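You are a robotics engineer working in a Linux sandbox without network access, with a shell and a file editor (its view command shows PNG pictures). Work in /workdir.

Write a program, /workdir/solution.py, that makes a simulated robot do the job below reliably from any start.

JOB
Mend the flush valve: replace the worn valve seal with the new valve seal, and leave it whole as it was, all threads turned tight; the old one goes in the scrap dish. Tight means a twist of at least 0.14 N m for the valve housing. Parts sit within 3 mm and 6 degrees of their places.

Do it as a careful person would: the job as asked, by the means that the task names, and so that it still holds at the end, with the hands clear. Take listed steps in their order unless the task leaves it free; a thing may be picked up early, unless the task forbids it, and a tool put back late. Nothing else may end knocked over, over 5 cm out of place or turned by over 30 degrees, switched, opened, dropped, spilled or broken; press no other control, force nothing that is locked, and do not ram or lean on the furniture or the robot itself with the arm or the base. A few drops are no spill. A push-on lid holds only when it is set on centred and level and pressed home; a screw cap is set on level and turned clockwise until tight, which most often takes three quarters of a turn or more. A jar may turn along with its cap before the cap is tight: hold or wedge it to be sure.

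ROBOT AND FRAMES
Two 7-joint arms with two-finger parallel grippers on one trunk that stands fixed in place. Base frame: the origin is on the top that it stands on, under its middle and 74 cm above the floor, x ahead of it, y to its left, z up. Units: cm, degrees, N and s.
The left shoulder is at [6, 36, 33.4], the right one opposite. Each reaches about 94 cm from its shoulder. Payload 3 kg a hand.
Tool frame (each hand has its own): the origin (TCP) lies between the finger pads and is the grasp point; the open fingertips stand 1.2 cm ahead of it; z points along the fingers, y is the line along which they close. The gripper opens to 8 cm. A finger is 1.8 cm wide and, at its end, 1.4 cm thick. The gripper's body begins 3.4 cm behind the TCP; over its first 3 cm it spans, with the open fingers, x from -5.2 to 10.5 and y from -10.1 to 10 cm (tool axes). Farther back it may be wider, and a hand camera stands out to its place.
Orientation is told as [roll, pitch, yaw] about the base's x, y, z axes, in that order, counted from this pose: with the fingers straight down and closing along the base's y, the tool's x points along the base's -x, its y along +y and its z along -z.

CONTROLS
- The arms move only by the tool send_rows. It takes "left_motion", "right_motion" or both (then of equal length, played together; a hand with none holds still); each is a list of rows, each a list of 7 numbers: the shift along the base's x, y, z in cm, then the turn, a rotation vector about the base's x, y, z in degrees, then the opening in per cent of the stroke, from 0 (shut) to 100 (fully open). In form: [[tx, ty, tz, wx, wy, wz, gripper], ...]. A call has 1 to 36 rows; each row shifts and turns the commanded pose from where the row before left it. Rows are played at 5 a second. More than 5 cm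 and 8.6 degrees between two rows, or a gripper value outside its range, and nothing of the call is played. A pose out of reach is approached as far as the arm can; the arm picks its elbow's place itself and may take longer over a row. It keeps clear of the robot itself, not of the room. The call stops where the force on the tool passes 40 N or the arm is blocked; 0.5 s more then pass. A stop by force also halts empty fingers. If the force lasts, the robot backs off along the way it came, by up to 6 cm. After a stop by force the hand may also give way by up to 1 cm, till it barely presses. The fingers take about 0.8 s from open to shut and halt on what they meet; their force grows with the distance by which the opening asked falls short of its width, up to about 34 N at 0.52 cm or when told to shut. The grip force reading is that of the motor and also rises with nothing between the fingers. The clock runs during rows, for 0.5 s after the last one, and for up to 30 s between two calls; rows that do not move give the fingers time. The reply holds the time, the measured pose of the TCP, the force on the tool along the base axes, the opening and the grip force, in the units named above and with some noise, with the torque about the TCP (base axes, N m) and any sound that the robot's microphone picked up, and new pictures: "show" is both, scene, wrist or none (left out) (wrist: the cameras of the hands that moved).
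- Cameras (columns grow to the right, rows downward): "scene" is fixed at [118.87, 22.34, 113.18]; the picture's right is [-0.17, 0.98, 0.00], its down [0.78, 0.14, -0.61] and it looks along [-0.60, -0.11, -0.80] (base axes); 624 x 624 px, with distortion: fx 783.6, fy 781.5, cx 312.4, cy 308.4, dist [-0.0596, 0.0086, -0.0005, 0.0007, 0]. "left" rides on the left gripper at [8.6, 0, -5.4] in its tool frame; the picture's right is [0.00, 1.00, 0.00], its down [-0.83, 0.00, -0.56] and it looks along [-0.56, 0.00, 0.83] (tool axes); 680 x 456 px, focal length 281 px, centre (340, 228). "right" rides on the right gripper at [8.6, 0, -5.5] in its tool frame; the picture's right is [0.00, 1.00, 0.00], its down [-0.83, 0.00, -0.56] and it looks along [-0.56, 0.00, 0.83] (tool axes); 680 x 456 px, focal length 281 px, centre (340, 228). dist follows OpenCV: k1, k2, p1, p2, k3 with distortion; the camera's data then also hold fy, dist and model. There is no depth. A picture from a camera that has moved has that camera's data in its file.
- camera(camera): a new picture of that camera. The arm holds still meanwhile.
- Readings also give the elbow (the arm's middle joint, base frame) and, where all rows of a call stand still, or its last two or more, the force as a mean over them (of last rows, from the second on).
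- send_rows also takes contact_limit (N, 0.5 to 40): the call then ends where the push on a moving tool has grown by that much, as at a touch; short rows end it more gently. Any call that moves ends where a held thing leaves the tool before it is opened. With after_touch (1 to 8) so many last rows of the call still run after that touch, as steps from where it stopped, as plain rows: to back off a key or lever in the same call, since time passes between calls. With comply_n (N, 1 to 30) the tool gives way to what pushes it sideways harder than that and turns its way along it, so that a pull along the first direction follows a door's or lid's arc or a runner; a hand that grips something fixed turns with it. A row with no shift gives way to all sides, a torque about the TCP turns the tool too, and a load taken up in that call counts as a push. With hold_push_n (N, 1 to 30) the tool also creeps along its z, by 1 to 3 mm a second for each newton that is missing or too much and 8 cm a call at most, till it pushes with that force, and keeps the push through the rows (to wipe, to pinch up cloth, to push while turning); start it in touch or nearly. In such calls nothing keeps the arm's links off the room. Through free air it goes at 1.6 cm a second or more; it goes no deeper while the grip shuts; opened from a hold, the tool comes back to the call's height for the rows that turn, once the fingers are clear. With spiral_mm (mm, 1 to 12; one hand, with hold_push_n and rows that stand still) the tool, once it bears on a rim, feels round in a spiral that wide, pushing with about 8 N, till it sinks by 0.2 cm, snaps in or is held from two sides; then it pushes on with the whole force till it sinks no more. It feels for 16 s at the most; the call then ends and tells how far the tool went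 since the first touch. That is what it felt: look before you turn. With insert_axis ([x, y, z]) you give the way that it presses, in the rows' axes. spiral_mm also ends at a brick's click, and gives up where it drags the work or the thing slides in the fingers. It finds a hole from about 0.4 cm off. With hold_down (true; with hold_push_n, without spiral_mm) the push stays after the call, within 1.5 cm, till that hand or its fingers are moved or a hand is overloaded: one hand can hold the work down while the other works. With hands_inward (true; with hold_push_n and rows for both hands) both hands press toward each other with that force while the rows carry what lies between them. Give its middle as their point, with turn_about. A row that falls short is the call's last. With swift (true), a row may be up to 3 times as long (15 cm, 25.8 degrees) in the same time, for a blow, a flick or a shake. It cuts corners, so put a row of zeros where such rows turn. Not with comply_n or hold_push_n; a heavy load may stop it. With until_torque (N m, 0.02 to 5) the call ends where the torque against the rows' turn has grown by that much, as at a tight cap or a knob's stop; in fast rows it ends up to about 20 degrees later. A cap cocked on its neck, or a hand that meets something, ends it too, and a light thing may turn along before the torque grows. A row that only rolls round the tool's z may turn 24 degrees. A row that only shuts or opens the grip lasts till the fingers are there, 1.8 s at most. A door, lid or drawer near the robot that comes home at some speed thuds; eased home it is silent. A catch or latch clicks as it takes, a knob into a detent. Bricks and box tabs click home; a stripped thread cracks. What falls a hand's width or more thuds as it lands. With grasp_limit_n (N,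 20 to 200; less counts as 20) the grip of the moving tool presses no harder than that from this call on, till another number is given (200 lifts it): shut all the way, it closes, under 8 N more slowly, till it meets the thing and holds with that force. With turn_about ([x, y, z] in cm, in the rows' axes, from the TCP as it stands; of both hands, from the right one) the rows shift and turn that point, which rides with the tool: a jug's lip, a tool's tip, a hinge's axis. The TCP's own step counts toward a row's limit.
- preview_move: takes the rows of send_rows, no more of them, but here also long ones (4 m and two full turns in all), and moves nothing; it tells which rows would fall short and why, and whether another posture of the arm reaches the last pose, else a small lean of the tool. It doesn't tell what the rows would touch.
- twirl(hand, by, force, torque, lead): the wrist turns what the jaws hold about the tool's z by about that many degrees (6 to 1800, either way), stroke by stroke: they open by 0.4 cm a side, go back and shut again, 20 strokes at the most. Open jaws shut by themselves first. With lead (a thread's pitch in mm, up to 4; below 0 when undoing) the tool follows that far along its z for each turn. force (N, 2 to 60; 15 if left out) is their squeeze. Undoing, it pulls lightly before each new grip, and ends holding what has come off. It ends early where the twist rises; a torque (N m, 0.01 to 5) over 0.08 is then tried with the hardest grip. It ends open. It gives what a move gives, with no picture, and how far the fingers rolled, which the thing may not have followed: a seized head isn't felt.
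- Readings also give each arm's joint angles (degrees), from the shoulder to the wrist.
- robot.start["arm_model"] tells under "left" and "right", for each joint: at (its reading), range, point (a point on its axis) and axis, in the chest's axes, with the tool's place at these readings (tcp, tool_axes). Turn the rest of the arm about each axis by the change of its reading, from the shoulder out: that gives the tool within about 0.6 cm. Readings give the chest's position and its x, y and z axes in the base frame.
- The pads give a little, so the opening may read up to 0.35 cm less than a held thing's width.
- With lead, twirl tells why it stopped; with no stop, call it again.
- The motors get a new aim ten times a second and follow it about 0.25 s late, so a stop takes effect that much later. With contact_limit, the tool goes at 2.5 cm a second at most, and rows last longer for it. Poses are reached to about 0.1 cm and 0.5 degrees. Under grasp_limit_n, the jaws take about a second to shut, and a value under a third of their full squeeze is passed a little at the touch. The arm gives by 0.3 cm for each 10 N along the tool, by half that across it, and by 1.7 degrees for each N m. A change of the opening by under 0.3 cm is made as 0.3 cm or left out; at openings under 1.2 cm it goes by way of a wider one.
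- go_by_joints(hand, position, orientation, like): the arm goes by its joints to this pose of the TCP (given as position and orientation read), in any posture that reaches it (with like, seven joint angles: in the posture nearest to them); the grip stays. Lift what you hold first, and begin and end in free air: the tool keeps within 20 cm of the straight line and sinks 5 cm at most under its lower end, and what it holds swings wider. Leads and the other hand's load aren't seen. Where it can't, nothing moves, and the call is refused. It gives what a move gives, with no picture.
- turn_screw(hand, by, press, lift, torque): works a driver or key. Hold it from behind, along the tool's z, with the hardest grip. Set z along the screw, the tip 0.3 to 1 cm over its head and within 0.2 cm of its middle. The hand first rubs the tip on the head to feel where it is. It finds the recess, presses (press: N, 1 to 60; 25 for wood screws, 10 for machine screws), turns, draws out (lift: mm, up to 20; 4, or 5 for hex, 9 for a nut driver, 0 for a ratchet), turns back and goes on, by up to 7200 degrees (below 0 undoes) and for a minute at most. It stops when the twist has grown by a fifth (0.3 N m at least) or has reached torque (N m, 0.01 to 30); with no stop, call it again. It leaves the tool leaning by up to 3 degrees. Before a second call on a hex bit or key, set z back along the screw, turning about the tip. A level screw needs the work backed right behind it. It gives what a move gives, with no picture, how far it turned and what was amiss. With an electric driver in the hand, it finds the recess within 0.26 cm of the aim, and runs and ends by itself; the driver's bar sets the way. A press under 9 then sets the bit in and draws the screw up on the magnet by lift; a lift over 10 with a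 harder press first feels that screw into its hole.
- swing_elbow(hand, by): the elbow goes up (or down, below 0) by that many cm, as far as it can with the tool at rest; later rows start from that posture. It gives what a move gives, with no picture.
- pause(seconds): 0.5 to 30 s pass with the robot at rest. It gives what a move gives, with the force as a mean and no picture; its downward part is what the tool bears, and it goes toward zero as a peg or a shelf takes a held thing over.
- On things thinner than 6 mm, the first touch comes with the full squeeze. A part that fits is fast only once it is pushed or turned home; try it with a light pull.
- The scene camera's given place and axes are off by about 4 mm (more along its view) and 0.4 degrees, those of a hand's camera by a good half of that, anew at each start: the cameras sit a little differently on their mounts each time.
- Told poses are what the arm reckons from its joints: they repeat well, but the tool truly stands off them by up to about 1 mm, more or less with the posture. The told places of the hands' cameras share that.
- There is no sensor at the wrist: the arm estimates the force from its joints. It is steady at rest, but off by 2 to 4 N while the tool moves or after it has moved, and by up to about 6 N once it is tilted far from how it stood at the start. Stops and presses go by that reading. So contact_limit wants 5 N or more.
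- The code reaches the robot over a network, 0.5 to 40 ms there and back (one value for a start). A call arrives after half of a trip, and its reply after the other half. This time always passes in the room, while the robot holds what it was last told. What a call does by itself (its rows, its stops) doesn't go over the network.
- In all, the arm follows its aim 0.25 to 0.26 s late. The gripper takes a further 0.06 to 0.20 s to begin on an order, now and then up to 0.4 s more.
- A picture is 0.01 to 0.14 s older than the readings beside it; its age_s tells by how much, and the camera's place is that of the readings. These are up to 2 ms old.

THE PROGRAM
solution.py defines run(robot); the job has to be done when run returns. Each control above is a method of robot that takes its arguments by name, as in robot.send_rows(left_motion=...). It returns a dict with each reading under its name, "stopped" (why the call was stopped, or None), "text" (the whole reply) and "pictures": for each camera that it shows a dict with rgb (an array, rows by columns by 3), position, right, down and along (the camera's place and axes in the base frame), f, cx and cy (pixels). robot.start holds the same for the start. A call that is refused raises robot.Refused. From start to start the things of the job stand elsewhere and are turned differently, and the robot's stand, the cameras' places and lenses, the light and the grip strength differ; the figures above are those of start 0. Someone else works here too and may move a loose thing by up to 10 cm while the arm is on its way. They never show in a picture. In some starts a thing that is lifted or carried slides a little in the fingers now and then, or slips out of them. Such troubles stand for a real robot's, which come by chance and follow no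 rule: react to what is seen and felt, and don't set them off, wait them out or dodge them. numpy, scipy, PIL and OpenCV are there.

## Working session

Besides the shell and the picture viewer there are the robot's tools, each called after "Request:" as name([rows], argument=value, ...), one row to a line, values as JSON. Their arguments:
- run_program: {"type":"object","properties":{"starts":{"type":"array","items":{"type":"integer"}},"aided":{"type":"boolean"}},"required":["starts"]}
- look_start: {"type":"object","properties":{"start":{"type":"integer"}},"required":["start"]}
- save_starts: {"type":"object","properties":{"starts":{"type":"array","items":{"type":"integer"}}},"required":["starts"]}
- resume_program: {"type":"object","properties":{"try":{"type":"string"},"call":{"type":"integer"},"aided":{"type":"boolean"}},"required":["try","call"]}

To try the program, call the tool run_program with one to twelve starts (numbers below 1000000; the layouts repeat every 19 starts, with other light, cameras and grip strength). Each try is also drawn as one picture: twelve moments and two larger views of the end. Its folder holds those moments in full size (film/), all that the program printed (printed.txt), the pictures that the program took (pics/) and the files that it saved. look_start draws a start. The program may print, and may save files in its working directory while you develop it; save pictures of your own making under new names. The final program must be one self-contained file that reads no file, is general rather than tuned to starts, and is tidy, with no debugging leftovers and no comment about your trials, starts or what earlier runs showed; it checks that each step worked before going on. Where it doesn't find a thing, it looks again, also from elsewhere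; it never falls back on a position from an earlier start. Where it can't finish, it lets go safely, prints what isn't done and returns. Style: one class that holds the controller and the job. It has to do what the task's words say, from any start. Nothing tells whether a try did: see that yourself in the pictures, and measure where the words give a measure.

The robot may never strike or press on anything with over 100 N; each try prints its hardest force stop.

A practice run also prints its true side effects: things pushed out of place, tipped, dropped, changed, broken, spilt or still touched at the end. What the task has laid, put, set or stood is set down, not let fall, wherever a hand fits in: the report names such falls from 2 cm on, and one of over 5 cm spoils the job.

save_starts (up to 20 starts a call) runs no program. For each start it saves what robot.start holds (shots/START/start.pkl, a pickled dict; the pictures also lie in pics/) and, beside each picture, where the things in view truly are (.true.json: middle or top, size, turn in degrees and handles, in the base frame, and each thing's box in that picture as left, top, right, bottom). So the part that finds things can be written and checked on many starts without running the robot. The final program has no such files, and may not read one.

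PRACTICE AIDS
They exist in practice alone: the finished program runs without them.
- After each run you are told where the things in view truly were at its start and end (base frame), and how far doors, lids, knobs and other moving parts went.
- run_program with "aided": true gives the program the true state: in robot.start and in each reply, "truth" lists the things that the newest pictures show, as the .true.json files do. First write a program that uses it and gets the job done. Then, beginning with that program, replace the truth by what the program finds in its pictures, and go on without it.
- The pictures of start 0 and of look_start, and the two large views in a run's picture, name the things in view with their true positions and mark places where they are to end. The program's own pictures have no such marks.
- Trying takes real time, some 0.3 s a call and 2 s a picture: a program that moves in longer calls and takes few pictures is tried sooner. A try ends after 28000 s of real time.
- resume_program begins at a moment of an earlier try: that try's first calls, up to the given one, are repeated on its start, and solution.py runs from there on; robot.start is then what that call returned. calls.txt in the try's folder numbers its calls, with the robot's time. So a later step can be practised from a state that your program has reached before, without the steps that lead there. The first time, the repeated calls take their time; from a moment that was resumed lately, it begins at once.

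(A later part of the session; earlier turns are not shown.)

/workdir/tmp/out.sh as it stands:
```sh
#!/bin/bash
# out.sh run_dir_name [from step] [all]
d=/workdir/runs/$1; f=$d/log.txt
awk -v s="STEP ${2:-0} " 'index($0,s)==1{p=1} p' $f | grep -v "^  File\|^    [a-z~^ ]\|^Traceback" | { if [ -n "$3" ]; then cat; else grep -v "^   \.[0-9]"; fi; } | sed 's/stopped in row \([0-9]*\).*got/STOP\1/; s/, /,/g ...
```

```bash
cd /workdir && W=230 tmp/out.sh 032_start7 4 all | head -175
```

```text
STEP 4 pull the worn seal off call 162 t 270.9
 .163 277s r 24 p[57.67,-25.88,22.06] o[66.6,89.6,21.2] f[-0.6,4.8,1.3] tz-0.02 w3.31 
 spot#164 valve 2 [ 48.8 -17.28 0. ] 98.2 err [-0.3 0.02 0. ] yaw 98.0 tilt 0
 .165 284s l 36 p[48.59,-17.13,22.55] o[0.2,44.9,135.0] f[1.1,0.4,0.7] tz-0.31 w7.2 
 .166 285s l 1 p[48.63,-17.09,22.56] o[0.2,44.9,135.0] f[1.0,0.3,0.7] tz-0.31 w7.2 
 spot#167 valve 2 [ 49.02 -17.37 0. ] 98.3 err [-0.08 -0.07 0. ] yaw 98.0 tilt 0
 .168 286s l 2 p[48.63,-17.09,22.56] o[0.2,44.9,135.1] f[1.1,0.5,0.7] tz-0.31 w6.19 
 .169 288s l 4 p[48.91,-17.24,16.81] o[-0.1,45.4,135.0] f[0.3,-0.3,2.4] tz-0.05 w6.19 
 spot#170 valve 2 [ 48.97 -17.32 0. ] 98.4 err [-0.13 -0.02 0. ] yaw 98.0 tilt 0
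 .171 289s l 3 p[48.85,-17.21,15.81] o[0.2,44.9,135.2] f[1.0,1.0,2.1] tz-0.2 w6.19 
 .172 294s l 24 {'contact_limit': 8} p[48.83,-17.12,5.42] o[-0.4,44.7,134.8] f[0.1,-1.2,2.4] tz0.03 w6.19 
 .173 295s l 3 {'contact_limit': 7} p[48.86,-17.25,4.92] o[0.3,45.0,135.2] f[-1.7,-0.3,2.5] tz0.02 w6.19 
 .174 297s l 2 p[48.86,-17.25,4.94] o[0.3,45.0,135.2] f[-1.7,-0.4,2.7] tz0.03 w4.25 
 .175 298s r 2 p[57.66,-25.88,22.05] o[64.5,89.6,19.3] f[-0.7,5.1,1.4] tz0.04 w2.7 
 .176 300s r 6 p[57.4,-25.84,12.89] o[-127.3,89.7,-172.0] f[0.0,5.2,1.2] tz-0.08 w2.7 
 .177 301s r 5 p[52.44,-20.8,12.92] o[5.4,89.8,-39.4] f[-1.5,5.5,1.5] tz0.07 w2.7 
 .178 304s r 12 {'contact_limit': 8} p[49.32,-17.58,12.93] o[14.9,89.9,-30.4] f[-0.2,3.2,1.5] tz-0.12 w2.7 
 .179 305s r 2 p[49.3,-17.62,12.92] o[6.2,90.0,-39.1] f[-1.3,2.6,1.5] tz-0.03 w0.76 
 .180 308s l 12 p[48.91,-17.22,6.53] o[0.3,44.9,135.2] f[1.4,0.8,-10.6] tz-0.16 w4.25 
 .181 310s l 5 p[48.87,-17.23,6.32] o[0.1,45.2,135.1] f[0.2,1.3,3.9] tz-0.08 w4.25 
 .182 311s l 2 p[48.87,-17.26,6.1] o[0.1,45.2,135.1] f[-0.2,-0.1,1.0] tz-0.1 w5.04 
 .183 312s l 5 p[48.89,-17.27,5.48] o[0.1,45.2,135.1] f[-1.3,0.1,2.0] tz0.03 w5.04 
 .184 314s l 2 p[48.86,-17.2,5.47] o[0.1,45.2,135.1] f[-0.9,-0.5,1.3] tz0.04 w4.32 
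 .185 319s l 25 p[48.88,-17.23,9.89] o[0.1,45.2,135.1] f[2.0,0.3,-11.6] tz-0.19 w4.32 
 .186 321s l 5 p[48.85,-17.31,9.65] o[-0.1,45.3,135.0] f[2.6,-0.2,2.7] tz-0.17 w4.32 
 .187 322s r 2 p[49.34,-17.57,12.9] o[34.6,90.0,-10.7] f[0.1,6.0,2.8] tz0.0 w1.66 
 .188 324s r 9 p[57.46,-25.88,12.91] o[-131.8,89.8,-176.6] f[-0.7,6.5,1.8] tz-0.05 w1.66 
 .189 325s r 2 p[57.46,-25.87,12.91] o[-133.6,89.8,-178.4] f[-0.7,6.4,1.8] tz-0.05 w2.74 
 .190 327s r 4 p[57.39,-25.8,7.04] o[33.1,89.8,-12.1] f[0.3,4.3,1.7] tz0.08 w2.74 
 .191 328s r 5 p[52.46,-20.78,6.97] o[110.1,90.0,65.2] f[-0.2,4.5,1.7] tz-0.16 w2.74 
 .192 331s r 12 {'contact_limit': 8} p[49.32,-17.61,6.96] o[110.6,90.0,65.8] f[0.8,4.8,2.4] tz-0.12 w2.74 
 .193 332s r 2 p[49.3,-17.63,6.96] o[126.4,90.0,81.6] f[-0.5,3.4,2.5] tz-0.08 w0.76 
 .194 340s l 36 p[48.82,-17.27,16.65] o[0.1,45.2,135.1] f[-0.1,0.2,0.1] tz-0.21 w4.32 
 .195 341s l 3 p[48.83,-17.27,16.82] o[0.0,45.2,135.1] f[-0.9,0.4,-0.1] tz-0.19 w4.32 
 .196 342s l 3 p[48.83,-17.25,16.71] o[0.0,45.2,135.1] f[-0.7,-0.4,0.5] tz-0.12 w4.32 
 .197 344s l 3 p[48.84,-17.22,19.76] o[0.0,45.2,135.1] f[-0.4,-0.5,-0.1] tz-0.06 w4.32 
 .198 345s r 2 p[49.32,-17.6,6.94] o[54.7,90.0,9.9] f[0.8,4.2,2.1] tz-0.18 w2.34 
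 .199 347s r 9 p[57.5,-25.73,6.96] o[-8.4,90.0,-53.3] f[-1.1,5.6,2.8] tz-0.14 w2.34 
 .200 350s r 10 p[57.49,-25.77,19.06] o[35.3,90.0,-9.6] f[-1.7,5.9,0.6] tz-0.15 w2.34 
STEP 5 lay the worn seal in the scrap dish call 200 t 349.9
 .201 355s r 21 p[24.91,-65.99,46.01] o[0.1,0.2,-14.9] f[0.9,-0.4,1.2] tz0.1 w2.34 
 .202 363s l 36 p[39.78,25.86,13.07] o[0.2,45.2,-73.9] f[-0.6,-0.9,-0.4] tz-0.04 w4.28 
 check#203 worn seal [39.74 26.02 12.38] up [-0. -0.] err [ 0.04 -0.08 0.48] yaw -111 -110.0 tilt 1
 spot#203 dish 2 [39.7 26. 0. ] 54.5 err [-0.1 0. 0. ] yaw 55.0 tilt 0
 check#204 worn seal [39.74 26.02 12.38] up [-0. -0.] err [ 0.04 -0.08 0.48] yaw -111 -110.0 tilt 1
 .205 364s l 6 p[40.03,24.9,4.07] o[0.1,45.2,-73.9] f[-1.5,0.5,-0.9] tz-0.06 w4.28 
 .206 366s l 6 {'contact_limit': 8} p[40.06,24.78,2.39] o[0.1,45.2,-74.0] f[0.3,-0.1,0.0] tz0.05 w4.28 STOP6
Setback: the left hand was stopped on its way: STOP6
 .207 369s l 13 p[40.06,24.83,19.69] o[0.2,45.1,-73.9] f[-0.4,0.0,-2.0] tz-0.08 w4.28 
 .208 371s l 5 p[39.72,25.82,13.1] o[0.2,45.1,-74.0] f[-0.4,0.6,0.1] tz0.0 w4.28 
 check#209 worn seal [39.68 25.98 12.41] up [-0. 0.] err [-0.02 -0.02 0.51] yaw -111 -110.0 tilt 1
 spot#209 dish 2 [39.7 26.09 0. ] 54.5 err [-0.1 -0.01 0. ] yaw 55.0 tilt 0
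 check#210 worn seal [39.68 25.98 12.41] up [-0. 0.] err [-0.02 -0.02 0.51] yaw -111 -110.0 tilt 1
 .211 373s l 6 p[39.99,25.01,4.03] o[0.0,45.2,-73.8] f[-1.0,0.8,-0.7] tz-0.03 w4.28 
 .212 375s l 6 {'contact_limit': 8} p[40.01,24.85,2.31] o[0.0,45.3,-74.3] f[-1.2,0.2,-0.3] tz-0.01 w4.28 STOP6
Setback: the left hand was stopped on its way: STOP6
 .213 378s l 13 p[39.95,24.89,19.8] o[0.1,45.3,-74.3] f[-0.5,-0.5,-1.8] tz-0.08 w4.28 
 .214 380s l 5 p[39.8,25.94,13.09] o[0.2,45.2,-73.7] f[-1.3,0.1,-0.9] tz-0.1 w4.28 
 check#215 worn seal [39.76 26.1 12.4 ] up [-0. -0.] err [ 0.06 -0. 0.5 ] yaw -110 -110.0 tilt 1
 spot#215 dish 2 [39.69 26.13 0. ] 54.5 err [-0.11 0.03 0. ] yaw 55.0 tilt 0
 check#216 worn seal [39.76 26.1 12.4 ] up [-0. -0.] err [ 0.06 -0. 0.5 ] yaw -110 -110.0 tilt 1
 .217 381s l 6 p[40.01,24.95,4.06] o[0.2,45.2,-73.8] f[-1.4,0.6,-0.8] tz-0.14 w4.28 
 .218 383s l 6 {'contact_limit': 8} p[40.02,24.94,2.39] o[0.2,45.2,-73.8] f[0.5,0.2,-0.4] tz0.03 w4.28 STOP6
Setback: the left hand was stopped on its way: STOP6
 .219 386s l 13 p[40.01,24.95,19.68] o[0.2,45.1,-73.8] f[0.5,-1.0,-2.5] tz-0.04 w4.28 
 .220 388s l 5 p[39.74,25.99,13.05] o[0.2,45.1,-73.8] f[-1.3,0.3,0.2] tz-0.07 w4.28 
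 check#221 worn seal [39.7 26.15 12.36] up [-0. 0.] err [ 0. -0.05 0.56] yaw -111 -110.0 tilt 1
 spot#221 dish 2 [39.66 26.22 0. ] 54.5 err [-0.04 0.02 0. ] yaw 55.0 tilt 0
 check#222 worn seal [39.7 26.15 12.36] up [-0. 0.] err [ 0. -0.05 0.56] yaw -111 -110.0 tilt 1
 .223 390s l 6 p[39.96,25.12,4.11] o[0.0,45.3,-73.8] f[-0.5,-0.4,0.6] tz-0.04 w4.28 
 .224 392s l 6 {'contact_limit': 8} p[40.04,25.02,2.21] o[0.0,44.9,-73.8] f[0.2,-0.6,3.9] tz-0.01 w4.28 
 .225 393s l 15 {'contact_limit': 5} p[39.99,25.04,2.04] o[0.3,44.7,-73.6] f[-0.7,0.1,1.9] tz0.01 w4.25 STOP4
 .226 394s l 2 p[40.05,25.06,2.13] o[0.3,45.1,-73.7] f[0.1,0.1,5.0] tz-0.23 w5.8 
 .227 396s l 7 p[39.92,25.11,14.0] o[0.3,45.2,-73.6] f[-2.0,1.1,-1.9] tz-0.09 w5.83 
 spot#228 worn seal 2 [39.65 25.07 0.4 ] -110.5 err [-0.05 -0.03 0. ] yaw -110.0 tilt 0
STEP 6 put the new seal on call 228 t 395.9
 .229 400s l 18 p[25.03,66.01,46.01] o[-0.2,0.0,-0.2] f[1.0,0.3,-1.8] tz-0.08 w5.83 
 .230 406s r 23 p[44.18,-32.87,13.81] o[0.0,0.1,14.9] f[-0.4,-0.5,1.8] tz0.08 w2.34 
 spot#231 seal 2 [ 44.05 -32.67 0.4 ] 0.0 err [-0.05 -0.07 0. ] yaw 105.0 tilt 0
 .232 407s r 2 p[44.18,-32.87,13.81] o[0.0,0.1,14.9] f[-0.3,-0.3,1.8] tz0.08 w6.23 
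 .233 409s r 6 p[44.08,-32.74,4.81] o[0.0,0.1,14.9] f[0.0,-0.1,0.6] tz0.0 w6.23 
 spot#234 seal 2 [ 43.99 -32.63 0.4 ] 0.0 err [-0.11 -0.03 0. ] yaw 105.0 tilt 0
 .235 410s r 3 p[44.0,-32.57,3.82] o[-0.2,-0.3,15.4] f[-0.3,-1.2,1.2] tz0.03 w6.23 
 .236 412s r 5 {'contact_limit': 8} p[43.99,-32.58,2.5] o[0.4,-0.1,14.9] f[0.0,1.2,1.6] tz-0.06 w6.23 
 .237 413s r 4 {'contact_limit': 7} p[43.96,-32.62,1.82] o[0.0,0.2,14.9] f[-1.6,0.8,2.0] tz-0.04 w6.23 
 .238 414s r 2 p[43.96,-32.62,1.83] o[0.0,0.2,14.9] f[-1.6,1.0,2.1] tz-0.04 w3.89 
 learn#239 seal [ 43.93 -32.46 0.4 ] up [0. 0.] err [-0.07 0.04 0. ] yaw 0 105.0 tilt 0
 .240 416s r 7 p[43.94,-32.66,13.8] o[0.0,0.3,14.9] f[-2.2,-0.1,1.3] tz0.15 w3.89 
 .241 420s r 12 p[48.93,-17.42,19.39] o[0.0,0.0,-6.4] f[-2.1,0.6,3.0] tz0.06 w3.1 
 check#242 seal [ 48.16 -17.14 18.56] up [ 0.15 -0.02] err [-1.34 0.26 1.16] yaw -21 66.0 tilt 3
 spot#242 valve 2 [ 49.13 -17.37 0. ] 97.9 err [ 0.03 -0.07 0. ] yaw 98.0 tilt 0
 .243 422s r 8 p[49.81,-17.66,16.35] o[0.0,-8.2,-6.6] f[1.1,0.5,1.1] tz-0.22 w3.1 
 .244 423s r 3 p[49.84,-17.63,15.93] o[0.0,-8.3,-6.6] f[1.5,-3.1,10.0] tz-0.08 w3.1 
 .245 424s r 3 p[50.03,-17.66,15.65] o[0.2,-9.2,-6.7] f[3.5,-1.9,17.6] tz-0.05 w3.1 
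 .246 426s r 17 {'contact_limit': 22} p[50.17,-17.65,15.49] o[0.3,-9.3,-6.7] f[-0.3,0.5,2.1] tz-0.06 w3.1 STOP8
 .247 427s r 3 p[50.15,-17.65,15.49] o[0.3,-9.3,-6.7] f[-1.1,0.6,1.4] tz-0.07 w3.1 
 .248 429s r 6 p[50.27,-17.57,15.48] o[0.5,-9.4,-6.7] f[-3.8,-2.7,22.4] tz-0.03 w3.1 
 .249 430s r 3 p[50.3,-17.56,15.48] o[0.5,-9.4,-6.7] f[-2.8,-2.2,20.0] tz-0.04 w3.1 
 .250 446s r 3 {'hold_push_n': 22,'spiral_mm': 5} p[50.58,-17.09,15.48] o[0.5,-9.3,-8.0] f[0.6,0.4,1.0] tz0.04 w3.1 the right tool went since the first touch: [0.27,0.45,0.0] stopped in row 3 (right hand): the force on the tool pa
 .251 448s r 16 {'contact_limit': 22} p[50.69,-17.11,15.45] o[0.7,-9.4,-8.1] f[-1.6,-0.5,2.7] tz0.11 w3.1 STOP7
 .252 449s r 3 p[50.59,-17.14,15.47] o[0.7,-9.4,-8.1] f[-0.3,-0.9,2.4] tz0.06 w3.1 
Setback: the seal does not go on the rod
 .253 451s r 4 p[50.56,-17.16,19.92] o[0.4,-8.9,-8.0] f[0.8,1.0,1.6] tz0.04 w3.1 
 POSTURE right [ 2.2 -1.6 21.3 145. -7.7 29. 37.9] -> [-63. -27. 90. 144. 47. 37. -33.]
 .254 453s r 8 p[50.57,-17.12,47.66] o[0.5,-9.2,-8.0] f[0.8,-0.1,1.1] tz-0.1 w3.1 
 .255 455s r 0 {'like': [-45,-39,51,120,33,80,-26]} p[49.82,-17.3,47.33] o[-0.1,-8.3,22.4] f[-1.0,2.1,3.7] tz-0.04 w3.1 
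 .256 457s r 9 p[49.8,-17.33,18.96] o[0.1,-8.7,23.4] f[-0.3,-0.9,0.7] tz-0.16 w3.1 
 -> [-62.5 -24.1 89.3 144.5 44.2 34.7 -31.5]
 check#257 seal [ 48.82 -17.58 18.11] up [0.21 0.09] err [-1.58 -0.58 1.21] yaw 8 96.0 tilt 5
 spot#257 valve 2 [ 49.72 -16.61 0. ] 97.6 err [ 0.22 -0.11 0. ] yaw 98.0 tilt 0
 .258 459s r 7 p[50.56,-16.43,16.41] o[-0.1,-21.4,22.8] f[0.7,0.7,2.6] tz0.05 w3.1 
 .259 460s r 3 p[50.47,-16.43,15.77] o[0.1,-22.1,22.8] f[-2.1,0.3,4.2] tz-0.02 w3.1 
 .260 462s r 3 p[50.52,-16.42,15.75] o[0.2,-21.7,22.7] f[-6.0,0.1,27.2] tz0.0 w3.1 
 .261 463s r 17 {'contact_limit': 22} p[50.57,-16.36,15.72] o[0.2,-21.7,22.7] f[-1.1,0.5,5.0] tz0.05 w3.1 stopped in row 4 (right hand): the force on the tool passed its limit at 43 N (the readings are from after the stop); the co
 .262 464s r 3 p[50.56,-16.36,15.72] o[0.2,-21.7,22.7] f[-1.4,0.5,4.6] tz0.05 w3.1 
 .263 465s r 7 p[50.69,-16.36,15.69] o[0.3,-21.3,22.6] f[-0.4,2.3,4.9] tz-0.14 w3.17 stopped in row 5 (right hand): the force on the tool passed its limit at 50 N (the readings are from after the stop); the commanded pose is now t
Setback: the right hand was stopped at its work: stopped in row 5 (right hand): the force on the tool passed its limit at 50 N (the readings are from after the stop); the commanded pose is now the measured one
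 .264 467s r 4 p[50.65,-16.4,20.0] o[0.4,-21.2,22.5] f[-1.1,1.6,-0.8] tz-0.07 w3.17 
 .265 470s r 13 p[49.7,-15.82,19.09] o[0.2,-21.9,97.2] f[0.6,1.0,2.7] tz-0.16 w3.17 
 check#266 seal [ 49.63 -16.55 18.02] up [ 0. -0.] err [ 0.13 -1.65 0.92] yaw 82 169.0 tilt 7
 spot#266 valve 2 [ 49.47 -16.68 0. ] 96.9 err [ 0.07 -0.08 0. ] yaw 97.0 tilt 0
 .267 472s r 7 p[49.55,-15.88,16.43] o[-0.3,-21.7,97.4] f[0.5,1.8,3.9] tz0.16 w3.17 
 .268 473s r 3 p[49.53,-15.96,15.82] o[0.2,-21.9,97.2] f[-0.1,1.3,3.5] tz0.07 w3.17 
 .269 474s r 3 p[49.58,-15.96,15.66] o[0.1,-21.6,97.2] f[-1.7,1.6,15.2] tz0.08 w3.17 
 .270 476s r 17 {'contact_limit': 22} p[49.56,-15.95,15.66] o[0.0,-21.7,97.2] f[1.0,2.5,3.6] tz0.01 w3.17 STOP6
 .271 477s r 3 p[49.55,-15.95,15.66] o[0.0,-21.7,97.3] f[1.0,2.4,3.2] tz0.0 w3.17 
 .272 479s r 5 p[49.58,-15.95,15.65] o[-0.1,-21.3,97.3] f[-3.4,2.0,24.8] tz-0.03 w3.17 
 .273 480s r 4 p[49.59,-15.96,15.66] o[-0.1,-21.6,97.3] f[0.4,2.0,11.7] tz0.0 w3.17 
 .274 481s r 4 p[49.61,-15.97,15.65] o[-0.1,-21.4,97.3] f[-2.5,2.2,20.7] tz-0.02 w3.17 
 .275 498s r 3 {'hold_push_n': 22,'spiral_mm': 5} p[49.05,-16.33,15.67] o[-1.8,-21.9,101.9] f[-1.3,1.2,10.8] tz-0.11 w3.13 the right tool went since the first touch: [-0.56,-0.35,0.03]
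 .276 500s r 16 {'contact_limit': 22} p[49.07,-16.32,15.65] o[-1.7,-21.5,101.8] f[-0.3,0.1,5.5] tz0.04 w3.13 STOP6
 .277 501s r 3 p[49.06,-16.32,15.67] o[-1.7,-21.9,101.8] f[-0.5,0.8,3.2] tz-0.02 w3.13 
Setback: the seal does not go on the rod
 .278 502s r 4 p[49.06,-16.34,20.03] o[-1.7,-21.9,101.8] f[0.6,2.3,0.4] tz-0.04 w3.13 
 .279 504s r 5 p[49.33,-15.93,19.09] o[0.2,-21.9,111.8] f[-1.1,1.2,2.7] tz-0.09 w3.13 
 check#280 seal [ 49.51 -16.64 17.99] up [0. 0.] err [ 0.61 -1.64 0.89] yaw 97 -176.0 tilt 7
 spot#280 valve 2 [ 49.52 -17.1 0. ] 96.5 err [ 0.02 -0. 0. ] yaw 97.0 tilt 0
 .281 506s r 7 p[49.27,-16.4,16.48] o[0.2,-21.9,111.8] f[0.6,1.8,2.4] tz0.0 w3.13 
 .282 507s r 3 p[49.37,-16.43,15.8] o[-0.6,-21.9,112.1] f[0.6,2.0,0.9] tz0.16 w3.13 
 .283 508s r 3 p[49.44,-16.42,15.64] o[0.0,-21.6,111.8] f[-1.0,1.2,9.8] tz0.15 w3.13 
 .284 510s r 16 {'contact_limit': 22} p[49.42,-16.39,15.63] o[0.2,-21.3,111.8] f[1.1,-0.5,2.4] tz-0.08 w3.13 STOP6
 .285 511s r 3 p[49.33,-16.38,15.66] o[0.3,-22.0,111.7] f[0.9,0.0,1.7] tz0.03 w3.13 
 .286 512s r 4 p[49.34,-16.37,15.65] o[0.4,-21.7,111.7] f[-5.4,-0.4,17.4] tz-0.05 w3.13 
 .287 513s r 4 p[49.37,-16.38,15.65] o[0.3,-21.8,111.7] f[-2.8,-0.4,10.9] tz-0.04 w3.13 
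 .288 530s r 3 {'hold_push_n': 22,'spiral_mm': 5} p[49.02,-16.69,15.65] o[-1.7,-21.6,115.9] f[0.5,0.0,8.3] tz-0.19 w3.13 the right tool went since the first touch: [-0.34,-0.32,0.01]
 .289 532s r 16 {'contact_limit': 22} p[48.92,-16.64,15.66] o[-1.6,-21.3,115.9] f[-1.1,0.8,5.3] tz-0.11 w3.13 STOP6
 .290 533s r 3 p[48.92,-16.65,15.67] o[-1.2,-21.6,115.7] f[-0.2,1.4,2.4] tz-0.09 w3.13 
Setback: the seal does not go on the rod
 .291 534s r 4 p[48.93,-16.65,20.04] o[-1.3,-21.7,116.1] f[-0.8,0.6,0.1] tz-0.19 w3.13 
 .292 536s r 4 p[49.29,-16.39,19.11] o[-0.1,-21.9,111.6] f[-1.0,2.4,1.7] tz0.08 w3.13 
 check#293 seal [ 49.5 -17.07 18.02] up [-0. -0.] err [ 0.6 -1.57 0.82] yaw 97 -176.0 tilt 7
 spot#293 valve 2 [ 49.76 -17.35 0. ] 96.1 err [ 0.06 -0.05 0. ] yaw 97.0 tilt 0
 .294 538s r 7 p[49.55,-16.7,16.45] o[-0.1,-21.8,111.6] f[-0.9,2.0,3.1] tz-0.28 w3.13 
 .295 539s r 3 p[49.58,-16.71,15.8] o[-0.1,-21.8,111.6] f[-0.3,2.2,2.9] tz-0.09 w3.13 
 .296 540s r 3 p[49.64,-16.69,15.65] o[0.2,-21.9,111.5] f[-1.8,1.4,15.1] tz-0.1 w3.13 
 .297 542s r 16 {'contact_limit': 22} p[49.7,-16.71,15.65] o[0.3,-21.6,111.4] f[-0.3,2.2,3.9] tz-0.22 w3.13 STOP6
 .298 543s r 3 p[49.69,-16.71,15.65] o[0.3,-21.6,111.4] f[-0.5,2.1,3.1] tz-0.22 w3.13 
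 .299 544s r 5 p[49.82,-16.71,15.64] o[0.4,-21.2,111.3] f[-5.5,2.7,24.6] tz-0.3 w3.13 
 .300 546s r 4 p[49.84,-16.72,15.64] o[0.3,-21.4,111.3] f[-1.5,2.3,12.1] tz-0.27 w3.13 
 .301 547s r 3 p[49.85,-16.72,15.63] o[0.2,-21.3,111.3] f[-0.9,1.8,17.7] tz-0.27 w3.13 
 .302 564s r 3 {'hold_push_n': 22,'spiral_mm': 5} p[49.52,-17.08,15.67] o[0.3,-21.1,111.4] f[0.5,0.6,8.8] tz-0.1 w3.13 the right tool went since the first touch: [-0.32,-0.37,0.03]
 .303 565s r 16 {'contact_limit': 22} p[49.45,-17.05,15.67] o[0.3,-21.1,111.3] f[-0.8,1.5,1.5] tz0.0 w3.13 STOP5
 .304 566s r 3 p[49.45,-17.07,15.64] o[0.4,-21.8,111.3] f[-1.1,1.4,1.7] tz0.03 w3.13 
Setback: the seal does not go on the rod
 .305 568s r 4 p[49.36,-17.07,19.98] o[0.4,-21.8,111.3] f[-0.1,1.1,0.6] tz-0.12 w3.13 
FAILED put the new seal on
END ('valve',array([ 49.9,-17.8, 0. ]),96.0,0) ('seal',array([ 49. ,-16.1, 18. ]),-177.0,6) ('worn seal',array([39.7,25.1, 0.4]),-110.0,0) ('plunger',array([62.9,-7.5, 0. ]),120.0,0) ('housing',array([ 58.4,-48. , 0. ]),141.0,0) (
308 567.7 s camera
```

```bash
cd /workdir && W=230 tmp/out.sh 032_start15 10 all | head -130
```

```text
STEP 10 press the button on call 465 t 793.4
 .466 797s r 13 p[30.03,-6.04,13.42] o[-0.1,-0.1,179.8] f[-0.5,-0.5,-0.5] tz0.23 w7.97 
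 spot#467 button 2 [30.19 -6.08 0. ] -30.0 err [-0.01 0.02 0. ] yaw 150.0 tilt 0
 .468 798s r 2 p[30.04,-6.05,13.42] o[-0.1,-0.1,179.8] f[-0.5,-0.4,-0.4] tz0.25 w6.28 
 .469 800s r 6 p[30.21,-6.1,4.94] o[0.0,-0.2,-179.7] f[-0.9,-1.3,0.3] tz0.25 w6.28 
 spot#470 button 2 [30.23 -6.07 0. ] -30.0 err [0.03 0.03 0. ] yaw 150.0 tilt 0
 .471 801s r 3 p[30.2,-6.09,3.86] o[-0.2,0.3,179.8] f[0.2,-0.8,0.4] tz0.39 w6.28 
 .472 803s r 6 {'contact_limit': 8} p[30.27,-6.09,2.08] o[0.0,-0.2,-179.7] f[1.2,-0.5,0.8] tz0.2 w6.28 
 .473 804s r 4 {'contact_limit': 7} p[30.27,-6.03,1.44] o[0.5,-0.1,179.8] f[0.8,-1.4,0.5] tz0.29 w6.28 
 .474 805s r 2 p[30.27,-6.03,1.44] o[0.5,-0.1,179.8] f[0.8,-1.5,0.6] tz0.28 w4.05 
 learn#475 button [30.28 -6.05 0. ] up [-0. -0.] err [ 0.08 -0.05 0. ] yaw -30 150.0 tilt 0
 .476 807s r 7 p[30.2,-6.07,13.45] o[0.3,0.1,179.8] f[-0.9,-0.6,-0.8] tz0.13 w4.05 
 .477 810s r 13 p[41.91,-23.34,19.45] o[0.6,-0.1,-165.1] f[0.0,-2.3,-0.4] tz0.28 w4.05 
 check#478 button [ 42.47 -23.27 17.97] up [-0.17 -0.04] err [ 0.67 0.13 -0.03] yaw -15 165.0 tilt 0
 spot#478 valve 2 [ 41.93 -23.48 0. ] -14.9 err [0.03 0.02 0. ] yaw 165.0 tilt 0
 .479 812s r 7 p[41.64,-23.48,16.93] o[0.4,-10.0,-165.7] f[0.5,-1.8,-0.1] tz0.37 w4.05 
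 .480 814s r 3 p[41.66,-23.46,16.22] o[0.4,-10.0,-165.7] f[-0.4,-1.0,-0.1] tz0.41 w4.05 
 .481 814s r 2 p[41.6,-23.5,15.73] o[0.4,-10.0,-165.7] f[0.6,-1.5,-0.3] tz0.32 w4.05 
 .482 816s r 10 {'contact_limit': 9} p[41.64,-23.48,15.34] o[0.4,-10.0,-165.7] f[0.6,-1.1,0.3] tz0.23 w4.05 STOP6
 .483 818s r 3 p[41.64,-23.48,15.34] o[0.4,-10.0,-165.7] f[0.6,-1.1,0.1] tz0.23 w4.05 
 .484 834s r 3 {'hold_push_n': 9,'spiral_mm': 5} p[41.8,-23.97,15.29] o[0.7,-10.0,-166.3] f[0.3,-3.3,7.4] tz0.19 w4.05 the right tool went since the first touch: [0.18,-0.5,-0.03]
 .485 836s r 9 {'contact_limit': 9} p[41.74,-23.94,15.29] o[0.8,-9.8,-166.3] f[-0.5,-1.5,2.2] tz0.17 w4.05 STOP4
 .486 837s r 3 p[41.73,-23.93,15.3] o[0.8,-10.4,-166.3] f[-1.2,-0.7,1.4] tz0.11 w4.05 
Setback: the button does not go on the rod
 .487 838s r 5 p[41.7,-23.91,20.56] o[0.8,-10.4,-166.3] f[0.4,0.0,0.9] tz0.06 w4.05 
 .488 840s r 4 p[41.61,-23.52,19.51] o[0.2,-9.9,-165.3] f[1.0,-0.5,-0.3] tz0.27 w4.05 
 check#489 button [ 40.5 -23.72 17.51] up [-0. -0.01] err [-0.9 -0.12 -0.39] yaw -15 164.0 tilt 6
 spot#489 valve 2 [ 42.55 -23.78 0. ] -15.3 err [0.05 0.02 0. ] yaw 165.0 tilt 0
 .490 842s r 7 p[43.67,-23.56,17.41] o[0.7,-9.9,-165.3] f[0.3,-0.7,-0.3] tz0.23 w4.05 
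 .491 843s r 3 p[43.67,-23.58,16.71] o[0.7,-10.4,-165.3] f[0.2,-0.3,0.1] tz0.28 w4.05 
 .492 844s r 3 p[43.67,-23.56,16.19] o[0.2,-9.9,-165.2] f[0.0,0.1,-0.2] tz0.3 w4.05 
 .493 847s r 11 {'contact_limit': 9} p[43.7,-23.56,15.1] o[0.2,-10.0,-165.2] f[-0.6,0.9,-0.6] tz0.3 w4.05 STOP11
 .494 848s r 3 p[43.7,-23.56,15.1] o[0.2,-9.9,-165.2] f[-0.5,0.8,-1.1] tz0.31 w4.05 
 .495 852s r 27 {'contact_limit': 30} p[44.0,-23.47,14.69] o[0.2,-9.9,-165.2] f[0.4,-0.3,0.8] tz0.3 w4.03 STOP17
 .496 853s r 3 p[44.01,-23.48,14.69] o[0.2,-9.9,-165.2] f[-0.1,-0.5,0.3] tz0.3 w4.03 
 .497 855s r 7 p[43.99,-23.47,15.91] o[0.2,-9.9,-165.2] f[0.5,0.1,0.7] tz0.0 w4.03 
Setback: the button does not hold
 .499 857s r 5 p[44.01,-23.47,20.97] o[0.2,-9.9,-165.3] f[-0.6,-2.4,-1.2] tz-0.06 w4.03 
 .500 858s r 4 p[43.67,-23.59,20.04] o[0.2,-9.9,-165.2] f[-0.4,-0.8,-0.5] tz0.21 w4.03 
 check#501 button [ 43.73 -23.6 18.53] up [0.16 0.04] err [0.33 0.1 0.73] yaw -15 160.0 tilt 22
 spot#501 valve 2 [ 42.55 -23.8 0. ] -15.1 err [0.05 0. 0. ] yaw 165.0 tilt 0
 .502 860s r 8 p[42.31,-23.82,16.86] o[0.5,-0.8,-165.6] f[0.8,-1.4,0.3] tz0.36 w4.03 
 .503 861s r 3 p[42.24,-23.83,16.17] o[0.4,-0.3,-165.6] f[0.0,-1.3,0.5] tz0.39 w4.03 
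 .504 862s r 2 p[42.27,-23.86,15.68] o[0.4,-0.3,-165.6] f[-0.9,-1.1,1.0] tz0.4 w4.03 
 .505 864s r 11 {'contact_limit': 9} p[42.26,-23.83,15.24] o[0.9,-0.1,-165.6] f[-0.7,-1.1,0.9] tz0.33 w4.03 STOP7
 .506 866s r 3 p[42.25,-23.84,15.24] o[0.9,-0.1,-165.6] f[-0.9,-1.4,0.7] tz0.3 w4.03 
 .507 882s r 3 {'hold_push_n': 9,'spiral_mm': 5} p[41.73,-23.64,15.12] o[0.9,0.0,-165.7] f[-3.4,-2.1,9.9] tz0.27 w4.03 the right tool went since the first touch: [-0.53,0.19,-0.1]
 .508 884s r 9 {'contact_limit': 9} p[41.71,-23.62,15.12] o[0.9,-0.2,-165.6] f[-1.3,0.3,3.3] tz0.26 w4.03 STOP4
 .509 885s r 3 p[41.72,-23.62,15.12] o[0.9,-0.2,-165.6] f[-1.4,0.3,3.4] tz0.27 w4.03 
Setback: the button does not go on the rod
 .510 886s r 5 p[41.75,-23.62,20.5] o[0.9,-0.1,-165.6] f[0.7,-0.4,0.9] tz0.01 w4.03 
 .511 888s r 4 p[42.28,-23.82,19.49] o[0.4,-0.3,-165.6] f[0.3,-1.0,1.2] tz0.38 w4.03 
 check#512 button [ 42.81 -23.71 18.48] up [ 0. -0.] err [0.71 0.19 0.38] yaw -15 161.0 tilt 4
 spot#512 valve 2 [ 42.69 -23.32 0. ] -14.7 err [ 0.09 -0.02 0. ] yaw 165.0 tilt 0
 .513 890s r 8 p[42.16,-23.42,16.39] o[0.3,-0.3,-165.7] f[-0.5,0.3,-0.3] tz0.32 w4.03 
 .514 891s r 3 p[42.14,-23.43,15.69] o[0.3,-0.3,-165.6] f[0.1,-1.3,0.5] tz0.36 w4.03 
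 .515 892s r 2 p[42.16,-23.43,15.21] o[0.9,-0.3,-165.6] f[-0.6,-1.4,0.3] tz0.3 w4.03 
 .516 894s r 11 {'contact_limit': 9} p[42.19,-23.44,15.08] o[0.9,-0.3,-165.7] f[-0.2,-0.7,1.1] tz0.22 w4.03 STOP5
 .517 895s r 3 p[42.18,-23.45,15.08] o[0.9,-0.3,-165.7] f[-0.3,-0.8,0.9] tz0.21 w4.03 
 .518 904s r 3 {'hold_push_n': 9,'spiral_mm': 5} p[42.49,-23.16,13.83] o[0.8,0.1,-165.6] f[1.1,-0.4,2.6] tz0.2 w4.03 the right tool went since the first touch: [0.29,0.24,-1.27] stopped in row 3 (right hand): it sank and bears aga
 .519 908s r 25 {'contact_limit': 30} p[42.52,-23.14,13.66] o[0.3,0.7,-165.6] f[0.0,-0.3,2.9] tz0.27 w4.03 heard: snap STOP14
 .520 909s r 3 p[42.43,-23.14,13.68] o[0.6,0.5,-165.6] f[0.5,0.9,1.1] tz0.09 w4.03 
 .521 910s r 2 p[42.43,-23.16,13.62] o[0.7,-0.1,-165.6] f[0.4,-0.4,0.3] tz0.09 w5.74 
 .522 912s r 5 p[42.47,-23.15,18.96] o[0.7,0.1,-165.6] f[0.3,-0.1,-0.1] tz-0.01 w5.74 
 spot#523 valve 2 [ 42.3 -23.29 0. ] -14.7 err [0.1 0.01 0. ] yaw 165.0 tilt 0
STEP 11 stand the valve back in its place call 523 t 911.6
 POSTURE right [ 31.1 -13.6 -12.3 157.6 -6.1 35.8 -170.3] -> [ 77. -36. -59. 153. -39. 55. -177.]
 .524 915s r 9 p[42.41,-23.23,47.38] o[0.7,0.1,-165.6] f[-0.7,-0.8,-0.6] tz0.17 w5.74 
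 .525 917s r 0 {'like': [75,-45,-40,130,-27,88,-180]} p[42.32,-23.33,45.46] o[0.2,0.0,-134.7] f[-1.3,-0.4,1.1] tz0.23 w5.74 
 .526 919s r 7 p[42.3,-23.24,23.66] o[-0.3,0.0,-134.7] f[0.4,-1.9,0.2] tz0.24 w5.74 
 -> [ 75.1 -35.1 -57.5 153.3 -36.6 53.7 -178.5]
 spot#527 valve 2 [ 42.32 -23.26 0. ] -14.8 err [0.12 0.04 0. ] yaw 165.0 tilt 0
 .528 920s r 2 p[42.3,-23.25,23.65] o[-0.3,0.0,-134.7] f[0.4,-1.9,0.3] tz0.24 w7.74 
 .529 922s r 5 p[42.32,-23.29,17.35] o[0.4,0.0,-134.7] f[-1.2,0.5,0.9] tz0.32 w7.74 
 spot#530 valve 2 [ 42.34 -23.24 0. ] -15.0 err [0.14 0.06 0. ] yaw 165.0 tilt 0
 .531 923s r 3 p[42.42,-23.18,16.28] o[-0.3,-0.1,-134.7] f[-0.2,0.0,1.6] tz0.38 w7.74 
 .532 926s r 11 {'contact_limit': 8} p[42.23,-23.31,12.22] o[-0.2,0.3,-134.7] f[-0.1,-1.3,0.0] tz0.24 w7.74 
 .533 927s r 4 {'contact_limit': 7} p[42.39,-23.2,11.57] o[0.3,0.1,-134.7] f[-2.4,-0.8,0.0] tz0.37 w7.74 
 .534 929s r 2 p[42.39,-23.2,11.56] o[0.3,0.1,-134.7] f[-2.2,-0.9,0.2] tz0.36 w5.56 
 .535 931s r 8 p[42.37,-23.26,23.45] o[0.3,0.0,-134.7] f[-0.1,-1.1,-4.7] tz0.01 w5.56 
 POSTURE right [ 74.7 -34.3 -57.1 153.5 -36.7 52.9 -178.4] -> [ 55. 9. 20. 123. -4. 48. -185.]
 .536 933s r 7 p[42.36,-23.18,45.46] o[0.1,-0.3,-134.7] f[0.2,0.1,-2.5] tz0.16 w5.56 
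 .537 934s r 0 {'like': [78,-26,-17,136,-6,69,-181]} p[27.38,-0.04,38.98] o[-1.6,0.8,-114.0] f[-0.6,-1.0,-2.8] tz0.22 w5.56 
 .538 936s r 0 {'like': [55,9,20,123,-4,48,-185]} p[21.37,17.55,23.56] o[0.2,0.1,-98.1] f[-1.6,-0.3,-1.8] tz0.3 w5.56 
 .539 937s r 2 p[21.37,17.54,23.55] o[0.2,0.1,-98.2] f[-1.6,-0.2,-1.8] tz0.3 w5.56 
 -> [ 53.5 8.7 20.9 123.3 -4.5 48.5 -184.7]
 check#540 valve [21.33 17.48 11.99] up [ 0. -0.] err [-0.07 0.08 -0.01] yaw 22 -158.0 tilt 0
 .541 939s r 6 p[21.4,17.61,14.55] o[0.2,0.1,-98.1] f[-0.2,-0.8,-2.4] tz0.23 w5.56 
 .542 941s r 6 {'contact_limit': 8} p[21.41,17.6,12.57] o[0.7,0.3,-98.1] f[-1.2,-0.1,-2.1] tz0.37 w5.56 
 .543 944s r 14 {'contact_limit': 5} p[21.4,17.59,11.51] o[0.2,0.0,-98.2] f[0.6,-0.4,-2.5] tz0.3 w5.56 STOP11
 .544 945s r 2 p[21.4,17.59,11.51] o[0.2,0.0,-98.2] f[0.1,-0.4,0.1] tz0.27 w7.16 
 .545 947s r 7 p[21.42,17.58,23.53] o[0.2,0.1,-98.2] f[1.0,-1.1,1.3] tz0.15 w7.16 
 spot#546 valve 2 [21.48 17.47 0. ] 22.0 err [ 0.08 -0.03 0. ] yaw -158.0 tilt 0
STEP 12 take the hands clear call 546 t 946.8
 .547 955s r 36 p[24.98,-66.0,45.83] o[-0.1,0.1,165.1] f[-1.3,-0.5,1.0] tz0.23 w7.16 
 .548 956s r 2 p[25.0,-65.99,45.84] o[-0.1,0.0,165.1] f[-1.2,-0.5,1.0] tz0.24 w7.16 
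END ('valve',array([21.4,17.5, 0. ]),-158.0,0) ('seal',array([21.4,17.4, 3.4]),75.0,0) ('worn seal',array([ 18.7,-19.1, 0.4]),115.0,0) ('plunger',array([21.5,17.4, 4.8]),-160.0,0) ('housing',array([21.4,17.5, 2.2]),-137.0,0) ('but
551 955.8 s camera
```

```bash
cd /workdir && cat tmp/vw.py tmp/v1.py; ls runs/032_start7/*.pkl | tr '\n' ' '; python3 tmp/vw.py tmp/a.png 3 032_start7:239:200,120,480,400 032_start7:242:200,120,480,400 032_start7:266:200,120,480,400 032_start15:475:200,120,480,400 032_start15:478:200,120,480,400 032_start15:501:200,120,480,400
```

```text
import sys,pickle,cv2,numpy as np
# vw.py out cols run:n[:x0,y0,x1,y1] ...
ims=[]
for a in sys.argv[3:]:
    p=a.split(':'); v=pickle.load(open(f'runs/{p[0]}/v{int(p[1]):03d}.pkl','rb')); im=v['rgb'][:,:,::-1]
    if len(p)>2:
        x0,y0,x1,y1=map(int,p[2].split(',')); im=im[y0:y1,x0:x1]
    im=cv2.resize(im,(600,int(600*im.shape[0]/im.shape[1])),interpolation=cv2.INTER_CUBIC).copy()
    cv2.putText(im,a,(5,15),0,.5,(0,255,0),1); ims.append(im)
c=int(sys.argv[2]); H=max(i.shape[0] for i in ims)
ims=[np.pad(i,((0,H-i.shape[0]),(0,0),(0,0))) for i in ims]
while len(ims)%c: ims.append(ims[0]*0)
cv2.imwrite(sys.argv[1],np.vstack([np.hstack(ims[i:i+c]) for i in range(0,len(ims),c)]))
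import types
exec(open('tmp/v0.py').read())
exec(''.join(open(f).read() for f in sorted(glob.glob('src/[b-y]_*.py'))))
TRUE={"valve":"valve base","seal":"new valve seal","worn seal":"worn valve seal","plunger":"valve plunger","housing":"valve housing","button":"flush button","dish":"scrap dish"}
def vload(run,n):
    v=pickle.load(open(f'runs/{run}/v{n:03d}.pkl','rb')); v['tint']=tints(v['rgb'])
    j=ValveJob.__new__(ValveJob); j.things=dict(v['things']); j.stack=v['stack']; j.loads=v['loads']; j.reading={v['hand']+'_gripper_width':v['width']}
    return j,v
def tpose(v,name):
    t=v['truth'][TRUE[name]]; return make_pose([*t['centre'][:2],t['foot_top_z'][0]],spin(UP,t['yaw']))
def crop(im,c,r,z=1):
    x,y=(np.array(c)*z).astype(int); r=int(r*z); return np.pad(im,((r,r),(r,r),(0,0)))[max(y,0):max(y,0)+2*r,max(x,0):max(x,0)+2*r]
def sload(run,k,n=None):
    j=ValveJob.__new__(ValveJob)
    import os
    if os.path.exists(f'runs/{run}/full_{k}.pkl'): j.__dict__.update(pickle.load(open(f'runs/{run}/full_{k}.pkl','rb')))
    else:
        d=pickle.load(open(f'runs/{run}/state_{k}.pkl','rb')); j.__dict__.update(d[4]); j.reading={'left_joint angles':d[0][1:8],'right_joint angles':d[0][8:15]}
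    if n:
        v=pickle.load(open(f'runs/{run}/v{n:03d}.pkl','rb')); j.things=v['things']; j.stack=v['stack']; j.loads=v['loads']
    return j
def showmap(j,f,marks=()):
    top=(j.free_space<=0).sum(2)*MAP_CELL
    im=cv2.applyColorMap(np.uint8(np.clip(top*9,0,255)),cv2.COLORMAP_VIRIDIS); im[j.inland==0]//=3
    z=7; im=cv2.resize(im,None,fx=z,fy=z,interpolation=cv2.INTER_NEAREST)
    P=lambda p:tuple(int((p[k]-MAP_CORNER[k])/MAP_CELL*z+z/2) for k in(1,0))
    for x,y,r,_ in TRUNK_POSTS: cv2.circle(im,P((x,y)),int(r/MAP_CELL*z),(200,200,200),1)
    for n,p in j.things.items():
        cv2.circle(im,P(p[:3,3]),int(THING_POSTS[n][0][0]/MAP_CELL*z),(0,0,255),1); cv2.putText(im,n,P(p[:3,3]),0,.4,(255,255,255))
    for p,t in marks: cv2.putText(im,t,P(p),0,.35,(0,255,255))
    cv2.imwrite(f,im)
runs/032_start7/full_0.pkl runs/032_start7/full_1.pkl runs/032_start7/full_2.pkl runs/032_start7/full_3.pkl runs/032_start7/full_4.pkl runs/032_start7/full_5.pkl runs/032_start7/full_6.pkl runs/032_start7/full_r206.pkl runs/032_start7/full_r212.pkl runs/032_start7/full_r218.pkl runs/032_start7/full_r252.pkl runs/032_start7/full_r263.pkl runs/032_start7/full_r277.pkl runs/032_start7/full_r290.pkl runs/032_start7/full_r304.pkl runs/032_start7/state_0.pkl runs/032_start7/state_1.pkl runs/032_start7/state_2.pkl runs/032_start7/state_3.pkl runs/032_start7/state_4.pkl runs/032_start7/state_5.pkl runs/032_start7/state_6.pkl runs/032_start7/v005.pkl runs/032_start7/v007.pkl runs/032_start7/v009.pkl runs/032_start7/v012.pkl runs/032_start7/v014.pkl runs/032_start7/v016.pkl runs/032_start7/v019.pkl runs/032_start7/v022.pkl runs/032_start7/v029.pkl runs/032_start7/v035.pkl runs/032_start7/v041.pkl runs/032_start7/v047.pkl runs/032_start7/v049.pkl runs/032_start7/v052.pkl runs/032_start7/v063.pkl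 runs/032_start7/v071.pkl runs/032_start7/v079.pkl runs/032_start7/v087.pkl runs/032_start7/v096.pkl runs/032_start7/v104.pkl runs/032_start7/v112.pkl runs/032_start7/v120.pkl runs/032_start7/v128.pkl runs/032_start7/v132.pkl runs/032_start7/v134.pkl runs/032_start7/v137.pkl runs/032_start7/v143.pkl runs/032_start7/v145.pkl runs/032_start7/v148.pkl runs/032_start7/v153.pkl runs/032_start7/v156.pkl runs/032_start7/v162.pkl runs/032_start7/v164.pkl runs/032_start7/v167.pkl runs/032_start7/v170.pkl runs/032_start7/v203.pkl runs/032_start7/v204.pkl runs/032_start7/v209.pkl runs/032_start7/v210.pkl runs/032_start7/v215.pkl runs/032_start7/v216.pkl runs/032_start7/v221.pkl runs/032_start7/v222.pkl runs/032_start7/v228.pkl runs/032_start7/v231.pkl runs/032_start7/v234.pkl runs/032_start7/v239.pkl runs/032_start7/v242.pkl runs/032_start7/v257.pkl runs/032_start7/v266.pkl runs/032_start7/v280.pkl runs/032_start7/v293.pkl 
```

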